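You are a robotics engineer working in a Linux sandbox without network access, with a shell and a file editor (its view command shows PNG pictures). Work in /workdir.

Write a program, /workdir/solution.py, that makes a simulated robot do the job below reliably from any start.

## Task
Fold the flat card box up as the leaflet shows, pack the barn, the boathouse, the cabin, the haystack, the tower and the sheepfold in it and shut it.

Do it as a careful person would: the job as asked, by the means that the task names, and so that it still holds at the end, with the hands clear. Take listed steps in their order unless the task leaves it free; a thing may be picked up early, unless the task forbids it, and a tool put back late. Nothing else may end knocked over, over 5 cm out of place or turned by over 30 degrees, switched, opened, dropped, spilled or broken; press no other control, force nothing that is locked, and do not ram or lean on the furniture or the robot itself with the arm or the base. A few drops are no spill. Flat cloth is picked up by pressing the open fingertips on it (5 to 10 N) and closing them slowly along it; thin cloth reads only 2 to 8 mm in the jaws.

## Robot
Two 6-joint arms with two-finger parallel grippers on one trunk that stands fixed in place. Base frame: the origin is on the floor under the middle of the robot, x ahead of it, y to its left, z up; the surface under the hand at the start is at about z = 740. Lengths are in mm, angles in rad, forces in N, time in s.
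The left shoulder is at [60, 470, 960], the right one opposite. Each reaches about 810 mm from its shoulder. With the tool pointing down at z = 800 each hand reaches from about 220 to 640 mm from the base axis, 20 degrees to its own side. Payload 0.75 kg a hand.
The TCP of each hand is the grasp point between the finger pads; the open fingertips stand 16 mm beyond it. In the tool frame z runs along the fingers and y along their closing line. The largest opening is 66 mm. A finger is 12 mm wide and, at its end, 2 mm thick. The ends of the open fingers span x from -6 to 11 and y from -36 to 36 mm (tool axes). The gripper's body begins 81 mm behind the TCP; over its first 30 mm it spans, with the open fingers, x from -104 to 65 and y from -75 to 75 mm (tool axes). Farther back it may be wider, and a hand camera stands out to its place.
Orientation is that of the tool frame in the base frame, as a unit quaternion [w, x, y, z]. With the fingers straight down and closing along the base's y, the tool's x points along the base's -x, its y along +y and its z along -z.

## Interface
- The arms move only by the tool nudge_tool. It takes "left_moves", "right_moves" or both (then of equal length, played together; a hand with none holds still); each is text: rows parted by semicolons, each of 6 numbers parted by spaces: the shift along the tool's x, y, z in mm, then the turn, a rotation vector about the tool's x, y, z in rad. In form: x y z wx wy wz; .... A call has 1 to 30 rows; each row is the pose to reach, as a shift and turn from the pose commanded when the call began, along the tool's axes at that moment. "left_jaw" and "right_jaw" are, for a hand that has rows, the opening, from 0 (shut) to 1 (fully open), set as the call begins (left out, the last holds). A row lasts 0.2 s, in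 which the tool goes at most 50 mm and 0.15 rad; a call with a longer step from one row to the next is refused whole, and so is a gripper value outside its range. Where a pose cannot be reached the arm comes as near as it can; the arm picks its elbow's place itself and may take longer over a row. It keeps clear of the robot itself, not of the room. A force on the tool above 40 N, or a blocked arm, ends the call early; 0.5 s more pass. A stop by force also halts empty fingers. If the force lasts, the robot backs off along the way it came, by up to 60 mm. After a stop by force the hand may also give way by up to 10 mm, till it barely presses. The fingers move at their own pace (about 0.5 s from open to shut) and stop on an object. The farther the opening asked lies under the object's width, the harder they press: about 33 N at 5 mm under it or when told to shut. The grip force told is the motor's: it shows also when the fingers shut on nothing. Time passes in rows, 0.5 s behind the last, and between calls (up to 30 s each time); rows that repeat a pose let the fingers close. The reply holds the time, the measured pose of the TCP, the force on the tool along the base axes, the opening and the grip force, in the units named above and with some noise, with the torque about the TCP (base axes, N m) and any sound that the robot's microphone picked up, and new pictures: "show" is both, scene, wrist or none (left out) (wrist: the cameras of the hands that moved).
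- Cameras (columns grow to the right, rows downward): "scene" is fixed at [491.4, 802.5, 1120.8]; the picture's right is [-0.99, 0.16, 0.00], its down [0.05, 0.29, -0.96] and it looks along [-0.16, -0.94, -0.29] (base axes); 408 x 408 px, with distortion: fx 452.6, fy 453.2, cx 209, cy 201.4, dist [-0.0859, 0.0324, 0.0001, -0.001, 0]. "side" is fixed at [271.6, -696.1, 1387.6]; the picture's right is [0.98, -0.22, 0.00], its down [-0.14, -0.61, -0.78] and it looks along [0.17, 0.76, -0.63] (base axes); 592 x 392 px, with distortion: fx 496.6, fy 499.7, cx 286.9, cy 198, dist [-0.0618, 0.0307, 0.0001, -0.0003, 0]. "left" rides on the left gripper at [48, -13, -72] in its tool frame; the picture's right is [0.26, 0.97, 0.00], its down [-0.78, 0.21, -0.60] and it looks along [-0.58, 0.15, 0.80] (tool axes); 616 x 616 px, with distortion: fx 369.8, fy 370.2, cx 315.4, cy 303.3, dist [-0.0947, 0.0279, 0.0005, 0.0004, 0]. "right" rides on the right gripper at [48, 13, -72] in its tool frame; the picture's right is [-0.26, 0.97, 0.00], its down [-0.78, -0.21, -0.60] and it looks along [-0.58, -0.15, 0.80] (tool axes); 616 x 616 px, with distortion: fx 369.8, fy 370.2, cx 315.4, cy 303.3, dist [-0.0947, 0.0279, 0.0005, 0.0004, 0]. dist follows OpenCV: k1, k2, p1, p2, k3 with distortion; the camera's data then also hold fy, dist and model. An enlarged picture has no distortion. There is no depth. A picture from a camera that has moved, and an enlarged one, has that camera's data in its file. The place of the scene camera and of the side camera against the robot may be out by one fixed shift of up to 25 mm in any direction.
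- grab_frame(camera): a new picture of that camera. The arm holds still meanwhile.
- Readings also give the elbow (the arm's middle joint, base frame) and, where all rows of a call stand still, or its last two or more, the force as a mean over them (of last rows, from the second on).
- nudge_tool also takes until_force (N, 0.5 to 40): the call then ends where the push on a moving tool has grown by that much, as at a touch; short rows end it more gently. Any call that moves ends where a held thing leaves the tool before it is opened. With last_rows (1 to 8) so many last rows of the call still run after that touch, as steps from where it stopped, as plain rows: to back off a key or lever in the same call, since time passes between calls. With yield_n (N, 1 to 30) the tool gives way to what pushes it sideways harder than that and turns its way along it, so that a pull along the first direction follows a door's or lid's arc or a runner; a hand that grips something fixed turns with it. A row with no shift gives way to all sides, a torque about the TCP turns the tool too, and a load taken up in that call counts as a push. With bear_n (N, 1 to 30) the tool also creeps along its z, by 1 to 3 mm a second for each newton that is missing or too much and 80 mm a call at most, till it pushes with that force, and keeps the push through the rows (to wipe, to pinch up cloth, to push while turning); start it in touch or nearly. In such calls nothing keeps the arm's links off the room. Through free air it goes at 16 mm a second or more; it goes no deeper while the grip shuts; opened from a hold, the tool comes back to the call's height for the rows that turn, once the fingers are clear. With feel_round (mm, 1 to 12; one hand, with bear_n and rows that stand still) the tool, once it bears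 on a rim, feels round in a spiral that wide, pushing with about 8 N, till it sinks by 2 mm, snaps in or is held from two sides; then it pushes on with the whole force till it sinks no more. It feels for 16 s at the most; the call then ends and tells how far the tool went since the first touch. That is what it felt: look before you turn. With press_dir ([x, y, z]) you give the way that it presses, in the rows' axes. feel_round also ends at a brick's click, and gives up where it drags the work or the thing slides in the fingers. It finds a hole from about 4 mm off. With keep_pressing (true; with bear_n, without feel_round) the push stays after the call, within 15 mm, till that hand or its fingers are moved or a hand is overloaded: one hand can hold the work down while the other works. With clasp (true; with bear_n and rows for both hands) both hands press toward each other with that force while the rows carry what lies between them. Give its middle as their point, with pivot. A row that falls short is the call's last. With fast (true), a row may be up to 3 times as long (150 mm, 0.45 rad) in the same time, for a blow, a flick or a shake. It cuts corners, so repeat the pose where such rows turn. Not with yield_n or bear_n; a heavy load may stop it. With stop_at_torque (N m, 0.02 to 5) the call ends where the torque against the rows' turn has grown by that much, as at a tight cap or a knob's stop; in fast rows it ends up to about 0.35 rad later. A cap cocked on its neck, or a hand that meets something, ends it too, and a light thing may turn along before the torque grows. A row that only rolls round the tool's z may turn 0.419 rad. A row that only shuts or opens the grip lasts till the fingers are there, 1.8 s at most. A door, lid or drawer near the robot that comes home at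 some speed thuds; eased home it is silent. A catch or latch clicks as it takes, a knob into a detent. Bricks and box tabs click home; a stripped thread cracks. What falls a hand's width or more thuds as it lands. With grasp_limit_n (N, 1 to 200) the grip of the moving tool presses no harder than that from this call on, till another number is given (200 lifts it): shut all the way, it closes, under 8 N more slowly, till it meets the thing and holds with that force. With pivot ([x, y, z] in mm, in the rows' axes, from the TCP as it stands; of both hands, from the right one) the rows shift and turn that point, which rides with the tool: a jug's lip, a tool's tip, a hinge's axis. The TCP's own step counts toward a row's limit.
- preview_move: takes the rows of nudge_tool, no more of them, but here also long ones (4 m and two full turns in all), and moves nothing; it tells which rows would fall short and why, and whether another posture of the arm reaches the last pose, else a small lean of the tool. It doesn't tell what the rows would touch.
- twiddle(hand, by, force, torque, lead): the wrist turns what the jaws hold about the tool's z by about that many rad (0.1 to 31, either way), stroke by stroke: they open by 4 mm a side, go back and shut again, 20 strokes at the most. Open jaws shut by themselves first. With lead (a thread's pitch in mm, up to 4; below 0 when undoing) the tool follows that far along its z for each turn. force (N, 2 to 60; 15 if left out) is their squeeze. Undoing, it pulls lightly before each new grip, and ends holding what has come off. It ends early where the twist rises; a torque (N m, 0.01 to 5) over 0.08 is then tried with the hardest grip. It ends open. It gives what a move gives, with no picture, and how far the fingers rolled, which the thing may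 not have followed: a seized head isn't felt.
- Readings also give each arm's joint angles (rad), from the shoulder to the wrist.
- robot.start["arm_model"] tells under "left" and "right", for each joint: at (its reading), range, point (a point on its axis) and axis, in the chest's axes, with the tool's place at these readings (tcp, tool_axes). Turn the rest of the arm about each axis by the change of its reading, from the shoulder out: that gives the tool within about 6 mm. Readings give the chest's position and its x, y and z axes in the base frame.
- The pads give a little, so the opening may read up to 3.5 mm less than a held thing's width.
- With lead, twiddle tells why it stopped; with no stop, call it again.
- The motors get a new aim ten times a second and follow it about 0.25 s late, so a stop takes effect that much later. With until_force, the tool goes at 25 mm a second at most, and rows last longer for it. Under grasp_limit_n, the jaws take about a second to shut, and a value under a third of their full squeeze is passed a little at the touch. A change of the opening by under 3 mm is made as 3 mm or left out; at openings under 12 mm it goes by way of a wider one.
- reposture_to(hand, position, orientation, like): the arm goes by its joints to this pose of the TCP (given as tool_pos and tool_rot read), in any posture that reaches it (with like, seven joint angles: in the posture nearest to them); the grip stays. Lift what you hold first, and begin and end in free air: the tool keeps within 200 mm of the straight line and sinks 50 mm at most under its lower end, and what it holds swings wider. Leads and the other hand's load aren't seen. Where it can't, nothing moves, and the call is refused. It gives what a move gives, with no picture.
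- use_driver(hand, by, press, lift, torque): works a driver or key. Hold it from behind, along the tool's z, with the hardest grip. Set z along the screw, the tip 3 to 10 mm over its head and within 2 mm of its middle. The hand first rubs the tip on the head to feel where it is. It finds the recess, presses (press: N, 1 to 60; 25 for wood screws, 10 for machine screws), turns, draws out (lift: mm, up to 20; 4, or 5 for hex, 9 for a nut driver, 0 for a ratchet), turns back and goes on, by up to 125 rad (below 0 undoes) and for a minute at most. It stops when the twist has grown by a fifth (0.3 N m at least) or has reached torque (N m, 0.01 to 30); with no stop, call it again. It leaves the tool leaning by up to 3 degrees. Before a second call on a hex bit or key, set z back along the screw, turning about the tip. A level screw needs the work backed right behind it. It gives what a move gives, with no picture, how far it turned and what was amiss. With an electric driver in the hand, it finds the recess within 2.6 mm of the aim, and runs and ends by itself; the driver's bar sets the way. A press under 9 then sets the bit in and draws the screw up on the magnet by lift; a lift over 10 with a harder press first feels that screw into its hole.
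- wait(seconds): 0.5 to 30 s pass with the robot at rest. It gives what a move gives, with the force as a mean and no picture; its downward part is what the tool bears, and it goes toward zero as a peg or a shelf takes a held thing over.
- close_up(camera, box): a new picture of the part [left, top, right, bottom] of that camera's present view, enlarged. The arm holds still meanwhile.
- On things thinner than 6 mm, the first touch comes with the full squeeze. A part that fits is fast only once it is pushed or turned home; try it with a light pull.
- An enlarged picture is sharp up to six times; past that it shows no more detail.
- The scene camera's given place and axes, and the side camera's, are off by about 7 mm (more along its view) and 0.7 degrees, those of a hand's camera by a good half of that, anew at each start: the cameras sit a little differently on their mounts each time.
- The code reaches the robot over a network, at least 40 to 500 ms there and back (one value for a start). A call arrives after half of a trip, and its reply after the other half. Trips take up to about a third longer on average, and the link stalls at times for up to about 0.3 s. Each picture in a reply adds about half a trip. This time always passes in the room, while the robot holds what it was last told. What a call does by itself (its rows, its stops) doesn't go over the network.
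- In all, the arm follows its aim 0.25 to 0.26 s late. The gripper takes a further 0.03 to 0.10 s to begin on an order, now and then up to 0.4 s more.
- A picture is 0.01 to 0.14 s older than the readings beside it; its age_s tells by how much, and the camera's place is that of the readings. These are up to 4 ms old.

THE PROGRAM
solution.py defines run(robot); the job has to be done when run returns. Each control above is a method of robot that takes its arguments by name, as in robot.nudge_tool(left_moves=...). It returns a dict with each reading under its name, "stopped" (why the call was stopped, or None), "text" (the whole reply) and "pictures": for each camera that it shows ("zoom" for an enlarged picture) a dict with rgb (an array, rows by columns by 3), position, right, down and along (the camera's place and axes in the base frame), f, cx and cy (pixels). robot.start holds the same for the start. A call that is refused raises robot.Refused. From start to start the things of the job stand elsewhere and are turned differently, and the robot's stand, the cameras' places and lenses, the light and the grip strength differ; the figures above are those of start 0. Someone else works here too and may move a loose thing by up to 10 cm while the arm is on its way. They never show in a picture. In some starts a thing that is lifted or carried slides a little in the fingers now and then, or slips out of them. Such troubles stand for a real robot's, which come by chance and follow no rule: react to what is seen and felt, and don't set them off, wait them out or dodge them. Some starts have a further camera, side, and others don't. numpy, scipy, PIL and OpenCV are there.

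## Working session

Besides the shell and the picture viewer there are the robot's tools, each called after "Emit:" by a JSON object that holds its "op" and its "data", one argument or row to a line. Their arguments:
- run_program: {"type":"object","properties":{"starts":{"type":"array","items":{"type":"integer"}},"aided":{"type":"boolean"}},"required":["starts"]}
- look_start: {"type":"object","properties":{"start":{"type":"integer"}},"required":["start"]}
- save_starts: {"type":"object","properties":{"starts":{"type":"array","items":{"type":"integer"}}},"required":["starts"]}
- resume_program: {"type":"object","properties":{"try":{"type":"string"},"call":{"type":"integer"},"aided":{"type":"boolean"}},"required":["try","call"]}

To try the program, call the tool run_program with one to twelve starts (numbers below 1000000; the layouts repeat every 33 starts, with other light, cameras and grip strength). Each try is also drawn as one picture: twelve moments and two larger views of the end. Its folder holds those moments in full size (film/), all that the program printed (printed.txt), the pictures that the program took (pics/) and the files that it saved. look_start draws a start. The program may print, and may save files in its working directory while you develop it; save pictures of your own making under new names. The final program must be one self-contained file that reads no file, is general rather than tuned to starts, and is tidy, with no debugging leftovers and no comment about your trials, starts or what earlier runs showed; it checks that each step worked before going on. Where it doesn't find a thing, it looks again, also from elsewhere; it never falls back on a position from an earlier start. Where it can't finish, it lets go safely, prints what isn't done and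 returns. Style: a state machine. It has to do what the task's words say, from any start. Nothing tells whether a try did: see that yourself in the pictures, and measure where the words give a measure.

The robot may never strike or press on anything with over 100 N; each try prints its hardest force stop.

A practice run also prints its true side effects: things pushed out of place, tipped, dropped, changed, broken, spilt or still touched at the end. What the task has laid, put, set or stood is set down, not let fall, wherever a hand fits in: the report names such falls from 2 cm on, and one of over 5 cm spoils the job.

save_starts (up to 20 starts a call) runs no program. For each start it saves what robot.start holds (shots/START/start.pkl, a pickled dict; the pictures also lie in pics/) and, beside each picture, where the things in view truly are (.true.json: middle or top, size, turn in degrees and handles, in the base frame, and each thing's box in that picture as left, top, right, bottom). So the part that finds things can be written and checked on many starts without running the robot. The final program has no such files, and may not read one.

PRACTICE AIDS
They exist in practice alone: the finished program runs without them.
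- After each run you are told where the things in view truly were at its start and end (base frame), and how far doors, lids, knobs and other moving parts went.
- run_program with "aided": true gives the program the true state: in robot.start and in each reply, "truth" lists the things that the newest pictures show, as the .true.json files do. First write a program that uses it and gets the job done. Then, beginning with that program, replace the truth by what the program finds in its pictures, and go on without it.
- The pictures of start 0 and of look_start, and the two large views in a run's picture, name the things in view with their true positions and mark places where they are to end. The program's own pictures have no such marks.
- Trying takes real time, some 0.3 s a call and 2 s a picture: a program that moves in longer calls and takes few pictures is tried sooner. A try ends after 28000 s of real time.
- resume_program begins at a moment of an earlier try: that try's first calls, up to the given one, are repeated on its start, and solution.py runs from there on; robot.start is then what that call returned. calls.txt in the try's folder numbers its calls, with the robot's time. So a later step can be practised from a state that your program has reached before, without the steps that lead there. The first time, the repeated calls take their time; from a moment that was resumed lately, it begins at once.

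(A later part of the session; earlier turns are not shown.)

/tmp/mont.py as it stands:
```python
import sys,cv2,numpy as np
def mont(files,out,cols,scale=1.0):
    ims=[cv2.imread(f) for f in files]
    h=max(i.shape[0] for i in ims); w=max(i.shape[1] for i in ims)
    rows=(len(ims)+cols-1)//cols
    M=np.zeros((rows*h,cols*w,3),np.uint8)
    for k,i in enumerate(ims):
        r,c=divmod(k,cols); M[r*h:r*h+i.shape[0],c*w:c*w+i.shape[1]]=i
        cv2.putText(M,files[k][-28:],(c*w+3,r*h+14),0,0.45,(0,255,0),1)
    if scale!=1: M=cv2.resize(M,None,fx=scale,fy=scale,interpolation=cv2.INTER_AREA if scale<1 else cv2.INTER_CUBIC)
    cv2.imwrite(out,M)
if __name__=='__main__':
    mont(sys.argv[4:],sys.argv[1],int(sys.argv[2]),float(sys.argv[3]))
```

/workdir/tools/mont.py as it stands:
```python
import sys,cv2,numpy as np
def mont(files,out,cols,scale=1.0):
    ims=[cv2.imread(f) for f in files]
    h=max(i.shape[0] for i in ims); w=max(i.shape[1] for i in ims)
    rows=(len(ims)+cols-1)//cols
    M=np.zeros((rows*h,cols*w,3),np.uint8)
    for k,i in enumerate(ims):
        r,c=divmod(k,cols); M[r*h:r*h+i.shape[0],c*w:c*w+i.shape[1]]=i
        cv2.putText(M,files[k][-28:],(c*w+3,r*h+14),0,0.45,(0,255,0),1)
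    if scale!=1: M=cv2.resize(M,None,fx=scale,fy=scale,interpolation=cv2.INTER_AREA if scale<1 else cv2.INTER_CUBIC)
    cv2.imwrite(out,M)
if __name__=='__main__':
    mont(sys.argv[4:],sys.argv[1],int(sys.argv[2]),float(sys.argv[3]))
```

```bash
cd /workdir; wc -l dev/*.py | tail -50; cat mk.sh o.sh
```

```text
   21 dev/e1.py
   22 dev/e10.py
   17 dev/e11.py
    8 dev/e12.py
   12 dev/e13.py
   21 dev/e14.py
    7 dev/e15.py
   15 dev/e16.py
   12 dev/e17.py
   15 dev/e18.py
   13 dev/e19.py
   28 dev/e2.py
   18 dev/e20.py
   10 dev/e21.py
   21 dev/e22.py
    8 dev/e23.py
   11 dev/e24.py
    9 dev/e25.py
    4 dev/e26.py
   15 dev/e27.py
   10 dev/e28.py
   13 dev/e29.py
   19 dev/e3.py
   10 dev/e30.py
    5 dev/e31.py
   15 dev/e32.py
    6 dev/e33.py
   16 dev/e4.py
   21 dev/e5.py
   21 dev/e6.py
   28 dev/e7.py
   26 dev/e8.py
   18 dev/e9.py
  110 dev/lib.py
   80 dev/lib2.py
   26 dev/model.py
  187 dev/ops.py
    3 dev/t.py
  901 total
#!/bin/bash
cd /workdir; out=""; for f in "$@"; do out="$out dev/$f.py"; done; cat $out > solution.py; python3 -m py_compile solution.py
#!/bin/bash
cd /workdir; d=$(ls -d runs/* | tail -1); echo $d; head -${4:-45} $d/o.txt | sed -e "${SED:-s,x,x,}" | cut -c1-220
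python3 tools/mont.py v/a.png ${1:-4} ${2:-0.7} $(ls $d/pics/*.png | grep -v /000_ | tail -${3:-12})
```

```bash
cd /workdir; cat dev/lib.py dev/model.py dev/lib2.py
```

```text
import time, pickle
import numpy as np, cv2
from scipy.spatial.transform import Rotation as Rot
np.set_printoptions(precision=1, suppress=True, linewidth=200)
def q2R(q): return Rot.from_quat([q[1],q[2],q[3],q[0]]).as_matrix()
def R2q(R):
    q=Rot.from_matrix(R).as_quat(); return [float(q[3]),float(q[0]),float(q[1]),float(q[2])]
def rv(v): return Rot.from_rotvec(np.asarray(v,float)).as_matrix()
def vr(R): return Rot.from_matrix(R).as_rotvec()
def T(R=None,p=None):
    M=np.eye(4)
    if R is not None: M[:3,:3]=R
    if p is not None: M[:3,3]=p
    return M
def inv(M): return T(M[:3,:3].T,-M[:3,:3].T@M[:3,3])
def Rz(d): return rv([0,0,np.radians(d)])
def Ry(d): return rv([0,np.radians(d),0])
def Rx(d): return rv([np.radians(d),0,0])
DOWN=np.diag([-1.,1,-1])
def unit(v): v=np.asarray(v,float); return v/np.linalg.norm(v)
def frame(z,y=None,x=None):
    z=unit(z)
    if y is not None:
        y=unit(np.asarray(y,float)-z*(z@y)); x=np.cross(y,z)
    else:
        x=unit(np.asarray(x,float)-z*(z@x)); y=np.cross(z,x)
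    return np.column_stack([x,y,z])
def interp(A,B,s):
    return T(A[:3,:3]@rv(s*vr(A[:3,:3].T@B[:3,:3])),A[:3,3]*(1-s)+B[:3,3]*s)
J=[0,1,3,4,5,6]
class Unreachable(Exception): pass
def _rz(a): c,s=np.cos(a),np.sin(a); return np.array([[c,-s,0],[s,c,0],[0,0,1.]])
def _ry(a): c,s=np.cos(a),np.sin(a); return np.array([[c,0,s],[0,1.,0],[-s,0,c]])
class Kin:
    def __init__(s,m,chest=0):
        s.m=np.sign(m['axis'][0][2]); s.rng=np.array(m['range'])[J]; s.base=np.array([60,-470*s.m,960.])
        s.L1=np.hypot(60,300); s.a0=np.arctan2(60,300); s.L2=300; s.L3=199.8
    def fk(s,q,full=False):
        R1=_rz(s.m*q[0]); el=s.base+s.L1*(R1@_ry(q[1]+s.a0))[:,2]; R3=R1@_ry(q[1]+q[2]); w=el+s.L2*R3[:,2]
        R4=R3@_rz(s.m*q[3]); R=R4@_ry(q[4])@_rz(s.m*q[5]); A=T(R,w+s.L3*R[:,2])
        if not full: return A
        ax=np.array([[0,0,s.m],R1[:,1],R1[:,1],s.m*R3[:,2],R4[:,1],s.m*R[:,2]]); pt=np.array([s.base,s.base,el,w,w,w])
        return A,np.vstack([np.cross(ax,A[:3,3]-pt).T,ax.T]),pt
    def ik(s,G,q0=None):
        v=G[:3,3]-s.L3*G[:3,2]-s.base; d=np.linalg.norm(v); e=max(0,d-603); d=min(d,603)
        b=np.arccos(np.clip((d*d-s.L1**2-s.L2**2)/(2*s.L1*s.L2),-1,1))
        q2=np.arctan2(np.hypot(v[0],v[1]),v[2])-np.arctan2(s.L2*np.sin(b),s.L1+s.L2*np.cos(b))-s.a0; q3=b+s.a0; az=np.arctan2(v[1],v[0])
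        W=(_rz(az)@_ry(q2+q3)).T@G[:3,:3]
        q=np.array([s.m*az,q2,q3,s.m*np.arctan2(W[1,2],W[0,2]),np.arccos(np.clip(W[2,2],-1,1)),s.m*np.arctan2(W[2,1],-W[2,0])])
        e+=200*np.abs(q-np.clip(q,s.rng[:,0]+.02,s.rng[:,1]-.02)).sum()
        return q,e
class Bot:
    def __init__(s,robot):
        s.r=robot; s.last=robot.start; s.log=[]; s.n=0
        st=s.st0=robot.start if 'scene' in robot.start.get('pictures',{}) else pickle.load(open('/workdir/shots/19/start.pkl','rb'))
        s.kin={h:Kin(st['arm_model'][h]) for h in('left','right')}
        s.cmd={h:s.read(h) for h in('left','right')}
    def read(s,h,r=None):
        r=r or s.last; return T(q2R(r[h+'_tool_rot']),r[h+'_tool_pos'])
    def q(s,h): return np.array(s.last[h+'_joint angles'])[J]
    def f(s,h): return np.array(s.last[h+'_ft_force'])
    def call(s,name,**k):
        r=getattr(s.r,name)(**k); s.n+=1
        if 'left_tool_pos' in r: s.last=r
        if r.get('stopped'): print('STOP',r['stopped'])
        return r
    def rows(s,h,poses):
        C=inv(s.cmd[h]); out=[]
        for P in poses:
            D=C@P; out.append(' '.join('%.2f'%v for v in D[:3,3])+' '+' '.join('%.4f'%v for v in vr(D[:3,:3])))
        return ';'.join(out)
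    def path(s,paths,jaw={},step=30,ang=0.12,hold=0,**k):
        """paths: hand -> list of way poses (equal lengths)"""
        hs=list(paths); seq={h:[] for h in hs}; cur={h:s.cmd[h] for h in hs}
        for i in range(len(paths[hs[0]])):
            n=max(max(np.linalg.norm(paths[h][i][:3,3]-cur[h][:3,3])/step,np.linalg.norm(vr(cur[h][:3,:3].T@paths[h][i][:3,:3]))/ang) for h in hs)
            n=max(1,int(np.ceil(n)))
            for h in hs:
                seq[h]+=[interp(cur[h],paths[h][i],(j+1)/n) for j in range(n)]; cur[h]=paths[h][i]
        for h in hs: seq[h]+=[seq[h][-1]]*hold
        N=len(seq[hs[0]])
        for i in range(0,N,30):
            a=dict(k)
            if i+30<N: a.pop('show',None)
            for h in hs:
                a[h+'_moves']=s.rows(h,seq[h][i:i+30])
                if h in jaw and i==0: a[h+'_jaw']=jaw[h]
            r=s.call('nudge_tool',**a)
            for h in hs: s.cmd[h]=seq[h][i:i+30][-1]
            if r.get('stopped'):
                for h in hs: s.cmd[h]=s.read(h)
                break
        return r
    def go(s,h,P,jaw=None,**k):
        return s.path({h:[P]},jaw={} if jaw is None else {h:jaw},**k)
    def repost(s,h,P,like=None):
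        k={} if like is None else dict(like=[float(v) for v in np.insert(like,2,0)])
        r=s.call('reposture_to',hand=h,position=[float(v) for v in P[:3,3]],orientation=R2q(P[:3,:3]),**k); s.cmd[h]=P.copy(); return r
    def snap(s,cam,tag='',box=None):
        r=s.r.grab_frame(camera=cam) if box is None else s.r.close_up(camera=cam,box=[int(b) for b in box])
        pic=list(r['pictures'].values())[0]; s.n+=1
        s.log.append(dict(tag=tag,cam=cam,pic=pic,truth=r.get('truth'),last={k:v for k,v in s.last.items() if k not in('pictures','truth')},cmd=dict(s.cmd),reply={k:v for k,v in r.items() if k not in('pictures','truth')}))
        return r
    def save(s,name='log.pkl'): pickle.dump(s.log,open(name,'wb'))
def things(r):
    t=r['truth']
    if isinstance(t,dict):
        if 'things' in t: t=t['things']
        else: t=[x for v in t.values() for x in (v['things'] if isinstance(v,dict) else v)]
    return {x['name'].replace('flat card box ',''):x for x in t}
# name: parent, hinge point (flat), axis, outline (flat, counter-clockwise or not)
def _mir(p): return [(-x,y) for x,y in p][::-1]
def _sym(p): return p+_mir(p)
_SIDE=[(81.5,-73.4),(130.5,-73.4),(130.5,73.4),(81.5,73.4)]
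_FE=[(84.8,-73.4),(84.8,-132.8),(118.6,-132.8),(128.6,-112.7),(128.6,-73.4)]
_BE=[(84.8,73.4),(128.6,73.4),(128.6,110.2),(118.5,130.2),(84.8,130.2)]
_WG=[(77,132.4),(87.1,134.8),(98.1,144),(108.8,159.3),(118,177.5),(118,246.7),(77,263)]
PANELS={'floor':(None,(0,0),(1,0),_sym([(81.5,-76.5),(81.5,76.5)])),
 'RS':('floor',(81.5,0),(0,-1),_SIDE),'LS':('floor',(-81.5,0),(0,1),_mir(_SIDE)),
 'RFE':('RS',(106.6,-73.4),(-1,0),_FE),'LFE':('LS',(-106.6,-73.4),(-1,0),_mir(_FE)),
 'RBE':('RS',(106.6,73.4),(1,0),_BE),'LBE':('LS',(-106.6,73.4),(1,0),_mir(_BE)),
 'FW':('floor',(0,-76.5),(-1,0),_sym([(82.9,-125.6),(82.9,-82),(81.5,-76.5)])),
 'WT':('FW',(0,-125.6),(-1,0),_sym([(78.7,-132.4),(78.7,-125.6)])),
 'IW':('WT',(0,-132.4),(-1,0),_sym([(26,-179),(28,-182),(59,-182),(61,-179),(75.9,-179),(78.7,-132.4)])),
 'BW':('floor',(0,76.5),(1,0),_sym([(81.4,76.5),(81.4,125.7)])),
 'lid':('BW',(0,125.7),(1,0),_sym([(77,125.7),(77,268.6)])),
 'RLW':('lid',(77,197.3),(0,-1),_WG),'LLW':('lid',(-77,197.3),(0,1),_mir(_WG)),
 'LF':('lid',(0,268.6),(1,0),_sym([(72.7,268.6),(60.5,310.2)]))}
def panel_poses(ang):
    out={}
    for n,(par,p,ax,_) in PANELS.items():
        if par is None: out[n]=np.eye(4); continue
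        R=cv2.Rodrigues(np.radians(ang.get(n,0.))*np.array([ax[0],ax[1],0.]))[0]; c=np.array([p[0],p[1],1.5])
        out[n]=out[par]@T(R,c-R@c)
    return out
def onp(n,ang,x,y,z=1.5): return (panel_poses(ang)[n]@np.array([x,y,z,1.]))[:3]
OUT=open('o.txt','w')
def pr(*a): print(*a,file=OUT,flush=True)
CAL={19:dict(left=[-1.36,-1.28,1.44,3.97,-1.19,-0.6],right=[-2.25,-0.25,0.3,4.73,0.91,-2.84],box=(369,-51,1.7))}
KP=np.array([127,260,230,40,130,15.])
DZ={'left':-3.5,'right':1.5}
class Rig(Bot):
    frozen=False; dry=False
    def wid(s,h): return s.last[h+'_gripper_width']
    def __init__(s,robot,start=19):
        Bot.__init__(s,robot); c=CAL[start]
        s.dq={h:np.radians(c[h]) for h in('left','right')}; s.B=T(Rz(c['box'][2]),[c['box'][0],c['box'][1],740])
        s.sg={h:np.zeros(6) for h in s.dq}; s.qd={h:s.qt(h) for h in s.dq}; s.Fd={h:np.zeros(3) for h in s.dq}; s.rec=[]; s.ang={}; s.ts={'left':0,'right':0}
        s.w={h:s.last[h+'_gripper_width'] for h in s.dq}
    def qt(s,h): return s.kin[h].ik(s.read(h),s.q(h))[0]+s.dq[h]
    def Bh(s,h): return T(None,[0,0,-DZ[h]])@s.B
    def pose(s,h): return inv(s.Bh(h))@s.kin[h].fk(s.qt(h))
    def tip(s,h,side=0):
        return (s.pose(h)@np.array([2,side*s.wid(h)/2,17,1]))[:3]
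    def at(s,R,p,side=0,w=0):
        return T(R,np.asarray(p,float)-R@np.array([2,side*w/2,17]))
    def lag(s,h,q):
        A,_,pt=s.kin[h].fk(q,True); r=np.linalg.norm((0.5*(A[:3,3]+pt[3])-pt[1])[:2]); up=np.clip(1.25+(r-430)/130*0.75,1,2.2)
        g=s.sg[h]; f=np.array([.15,(up+.75)/2,.42,.15,.3,.15]); b=np.array([0,-(up-.75)/2,0,0,0,0])
        return np.radians(b+f*g)
    def plan(s,h,poses,forces):
        K=s.kin[h]; out=[]
        for P,F in zip(poses,forces):
            q,e=K.ik(s.Bh(h)@P,s.qd[h])
            if e>0.5: s.done(); raise Unreachable('%s %s %.1f %s'%(h,P[:3,3],e,np.degrees(q)))
            s.sg[h]=s.sg[h] if s.frozen else np.clip(s.sg[h]+(q-s.qd[h])/np.radians(0.08),-1,1); s.qd[h]=q
            Jm=K.fk(q,True)[1]; d=Jm[:3].T@(s.B[:3,:3]@F)/1000/KP
            out.append(K.fk(q-s.dq[h]+s.lag(h,q)+d))
        return out
    def mv(s,ways,jaw={},step=20,ang=0.1,hold=0,**k):
        """ways: hand -> list of pose or (pose,force), box frame"""
        hs=list(ways); seq={h:[] for h in hs}; fs={h:[] for h in hs}; cur={h:inv(s.Bh(h))@s.kin[h].fk(s.qd[h]) for h in hs}
        for i in range(len(ways[hs[0]])):
            tg={h:ways[h][i] if isinstance(ways[h][i],tuple) else(ways[h][i],np.zeros(3)) for h in hs}
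            n=max(max(np.linalg.norm(tg[h][0][:3,3]-cur[h][:3,3])/step,np.linalg.norm(vr(cur[h][:3,:3].T@tg[h][0][:3,:3]))/ang,np.linalg.norm(tg[h][1]-s.Fd[h])/2) for h in hs)
            n=max(1,int(np.ceil(n)))
            for h in hs:
                F=np.array(tg[h][1],float)
                seq[h]+=[interp(cur[h],tg[h][0],(j+1)/n) for j in range(n)]; fs[h]+=[s.Fd[h]+(F-s.Fd[h])*(j+1)/n for j in range(n)]
                cur[h]=tg[h][0]; s.Fd[h]=F
        r=s.path({h:s.plan(h,seq[h],fs[h]) for h in hs},jaw={h:j/66 for h,j in jaw.items()},step=48,ang=0.145,hold=hold,**k)
        if r.get('stopped'):
            pr('STOP',r['stopped'][:70])
            for h in s.dq:
                c=s.cmd[h]; s.cmd[h]=s.read(h)
                if h in hs: s.qd[h]=s.qt(h); s.Fd[h]=np.zeros(3)
                elif s.Fd[h].any(): s.path({h:[c]},step=5)
        s.rec.append((dict(s.cmd),dict(s.qd),{k:v for k,v in s.last.items() if k not in('pictures','truth')}))
        return r
    def m(s,h,*ways,jaw=None,**k):
        r=s.mv({h:list(ways)},jaw={} if jaw is None else{h:jaw},**k)
        if 'held thing' in str(r.get('stopped')): r=s.mv({h:list(ways)[-1:]},**k)
        return r
    def look(s,*cams,tag='',upd=True):
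        o={}; ab=lambda n:''.join(w[0] for w in n.split()).upper() if ' ' in n else n; TH={}
        for c in cams:
            r=s.snap(c,tag) if isinstance(c,str) else s.snap(c[0],tag,c[1]); th=things(r)
            TH.update({ab(n):t for n,t in th.items() if 'now' in t})
            if 'flat card box' in th: s.tb=th['flat card box']
        o={n:t['now'] for n,t in TH.items()}; s.ang.update(o); PP=panel_poses(s.ang); A=[[0,0,1.5]]; W=[s.tb['centre']]
        for n,t in TH.items():
            par=PANELS[n][0]
            if par=='floor' or (par in o and (PANELS[par][0]=='floor' or PANELS[par][0] in o)): A.append((PP[par]@np.r_[PANELS[n][1],1.5,1])[:3]); W.append(t['pivot'])
        A=np.array(A,float)[:,:2]; W=np.array(W,float)[:,:2]; a=A-A.mean(0); w=W-W.mean(0); y0=np.radians(s.tb['yaw'])
        yaw=np.arctan2((a[:,0]*w[:,1]-a[:,1]*w[:,0]).sum()+3000*np.sin(y0),(a*w).sum()+3000*np.cos(y0)); R=Rz(np.degrees(yaw))
        if upd and s.tb['tilt']<3: s.B=T(R,np.r_[W.mean(0)-R[:2,:2]@A.mean(0),740])
        pr(tag,' '.join('%s=%.0f'%(n,a) for n,a in sorted(o.items()) if abs(a)>0.6),'| box %.0f %.0f %.1f'%(*s.B[:2,3],np.degrees(yaw)),'t%d'%s.tb['tilt'] if s.tb['tilt'] else '',*['|%s %.0f %.0f %.0f f %.0f %.0f %.0f'%(h[0].upper(),*s.tip(h,s.ts[h]),*s.f(h)) for h in('left','right')])
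    def zoom(s,cam,p,half=110):
        pic=s.st0['pictures'][cam]; X=s.B@np.r_[p,1]; v=X[:3]-pic['position']; z=v@pic['along']
        u=pic['cx']+pic['f']*(v@pic['right'])/z; w=pic['cy']+pic['f']*(v@pic['down'])/z; d=half*pic['f']/z; H,W=pic['rgb'].shape[:2]
        return (cam,[max(0,u-d),max(0,w-d*H/W),min(W,u+d),min(H,w+d*H/W)])
    def mark(s,name):
        if not s.dry: pickle.dump(dict(n=s.n,cmd=s.cmd,qd=s.qd,sg=s.sg,Fd=s.Fd,B=s.B,ang=s.ang,ts=s.ts,tb=getattr(s,'tb',None)),open('mark_%s.pkl'%name,'wb')); pr('MARK',name,s.n)
    def resume(s,run,name): s.__dict__.update(pickle.load(open('/workdir/runs/%s/mark_%s.pkl'%(run,name),'rb')))
    def done(s): s.save(); pickle.dump(s.rec,open('rec.pkl','wb'))
def lean(dx,dy): return unit([np.tan(np.radians(dx)),np.tan(np.radians(dy)),-1])
```

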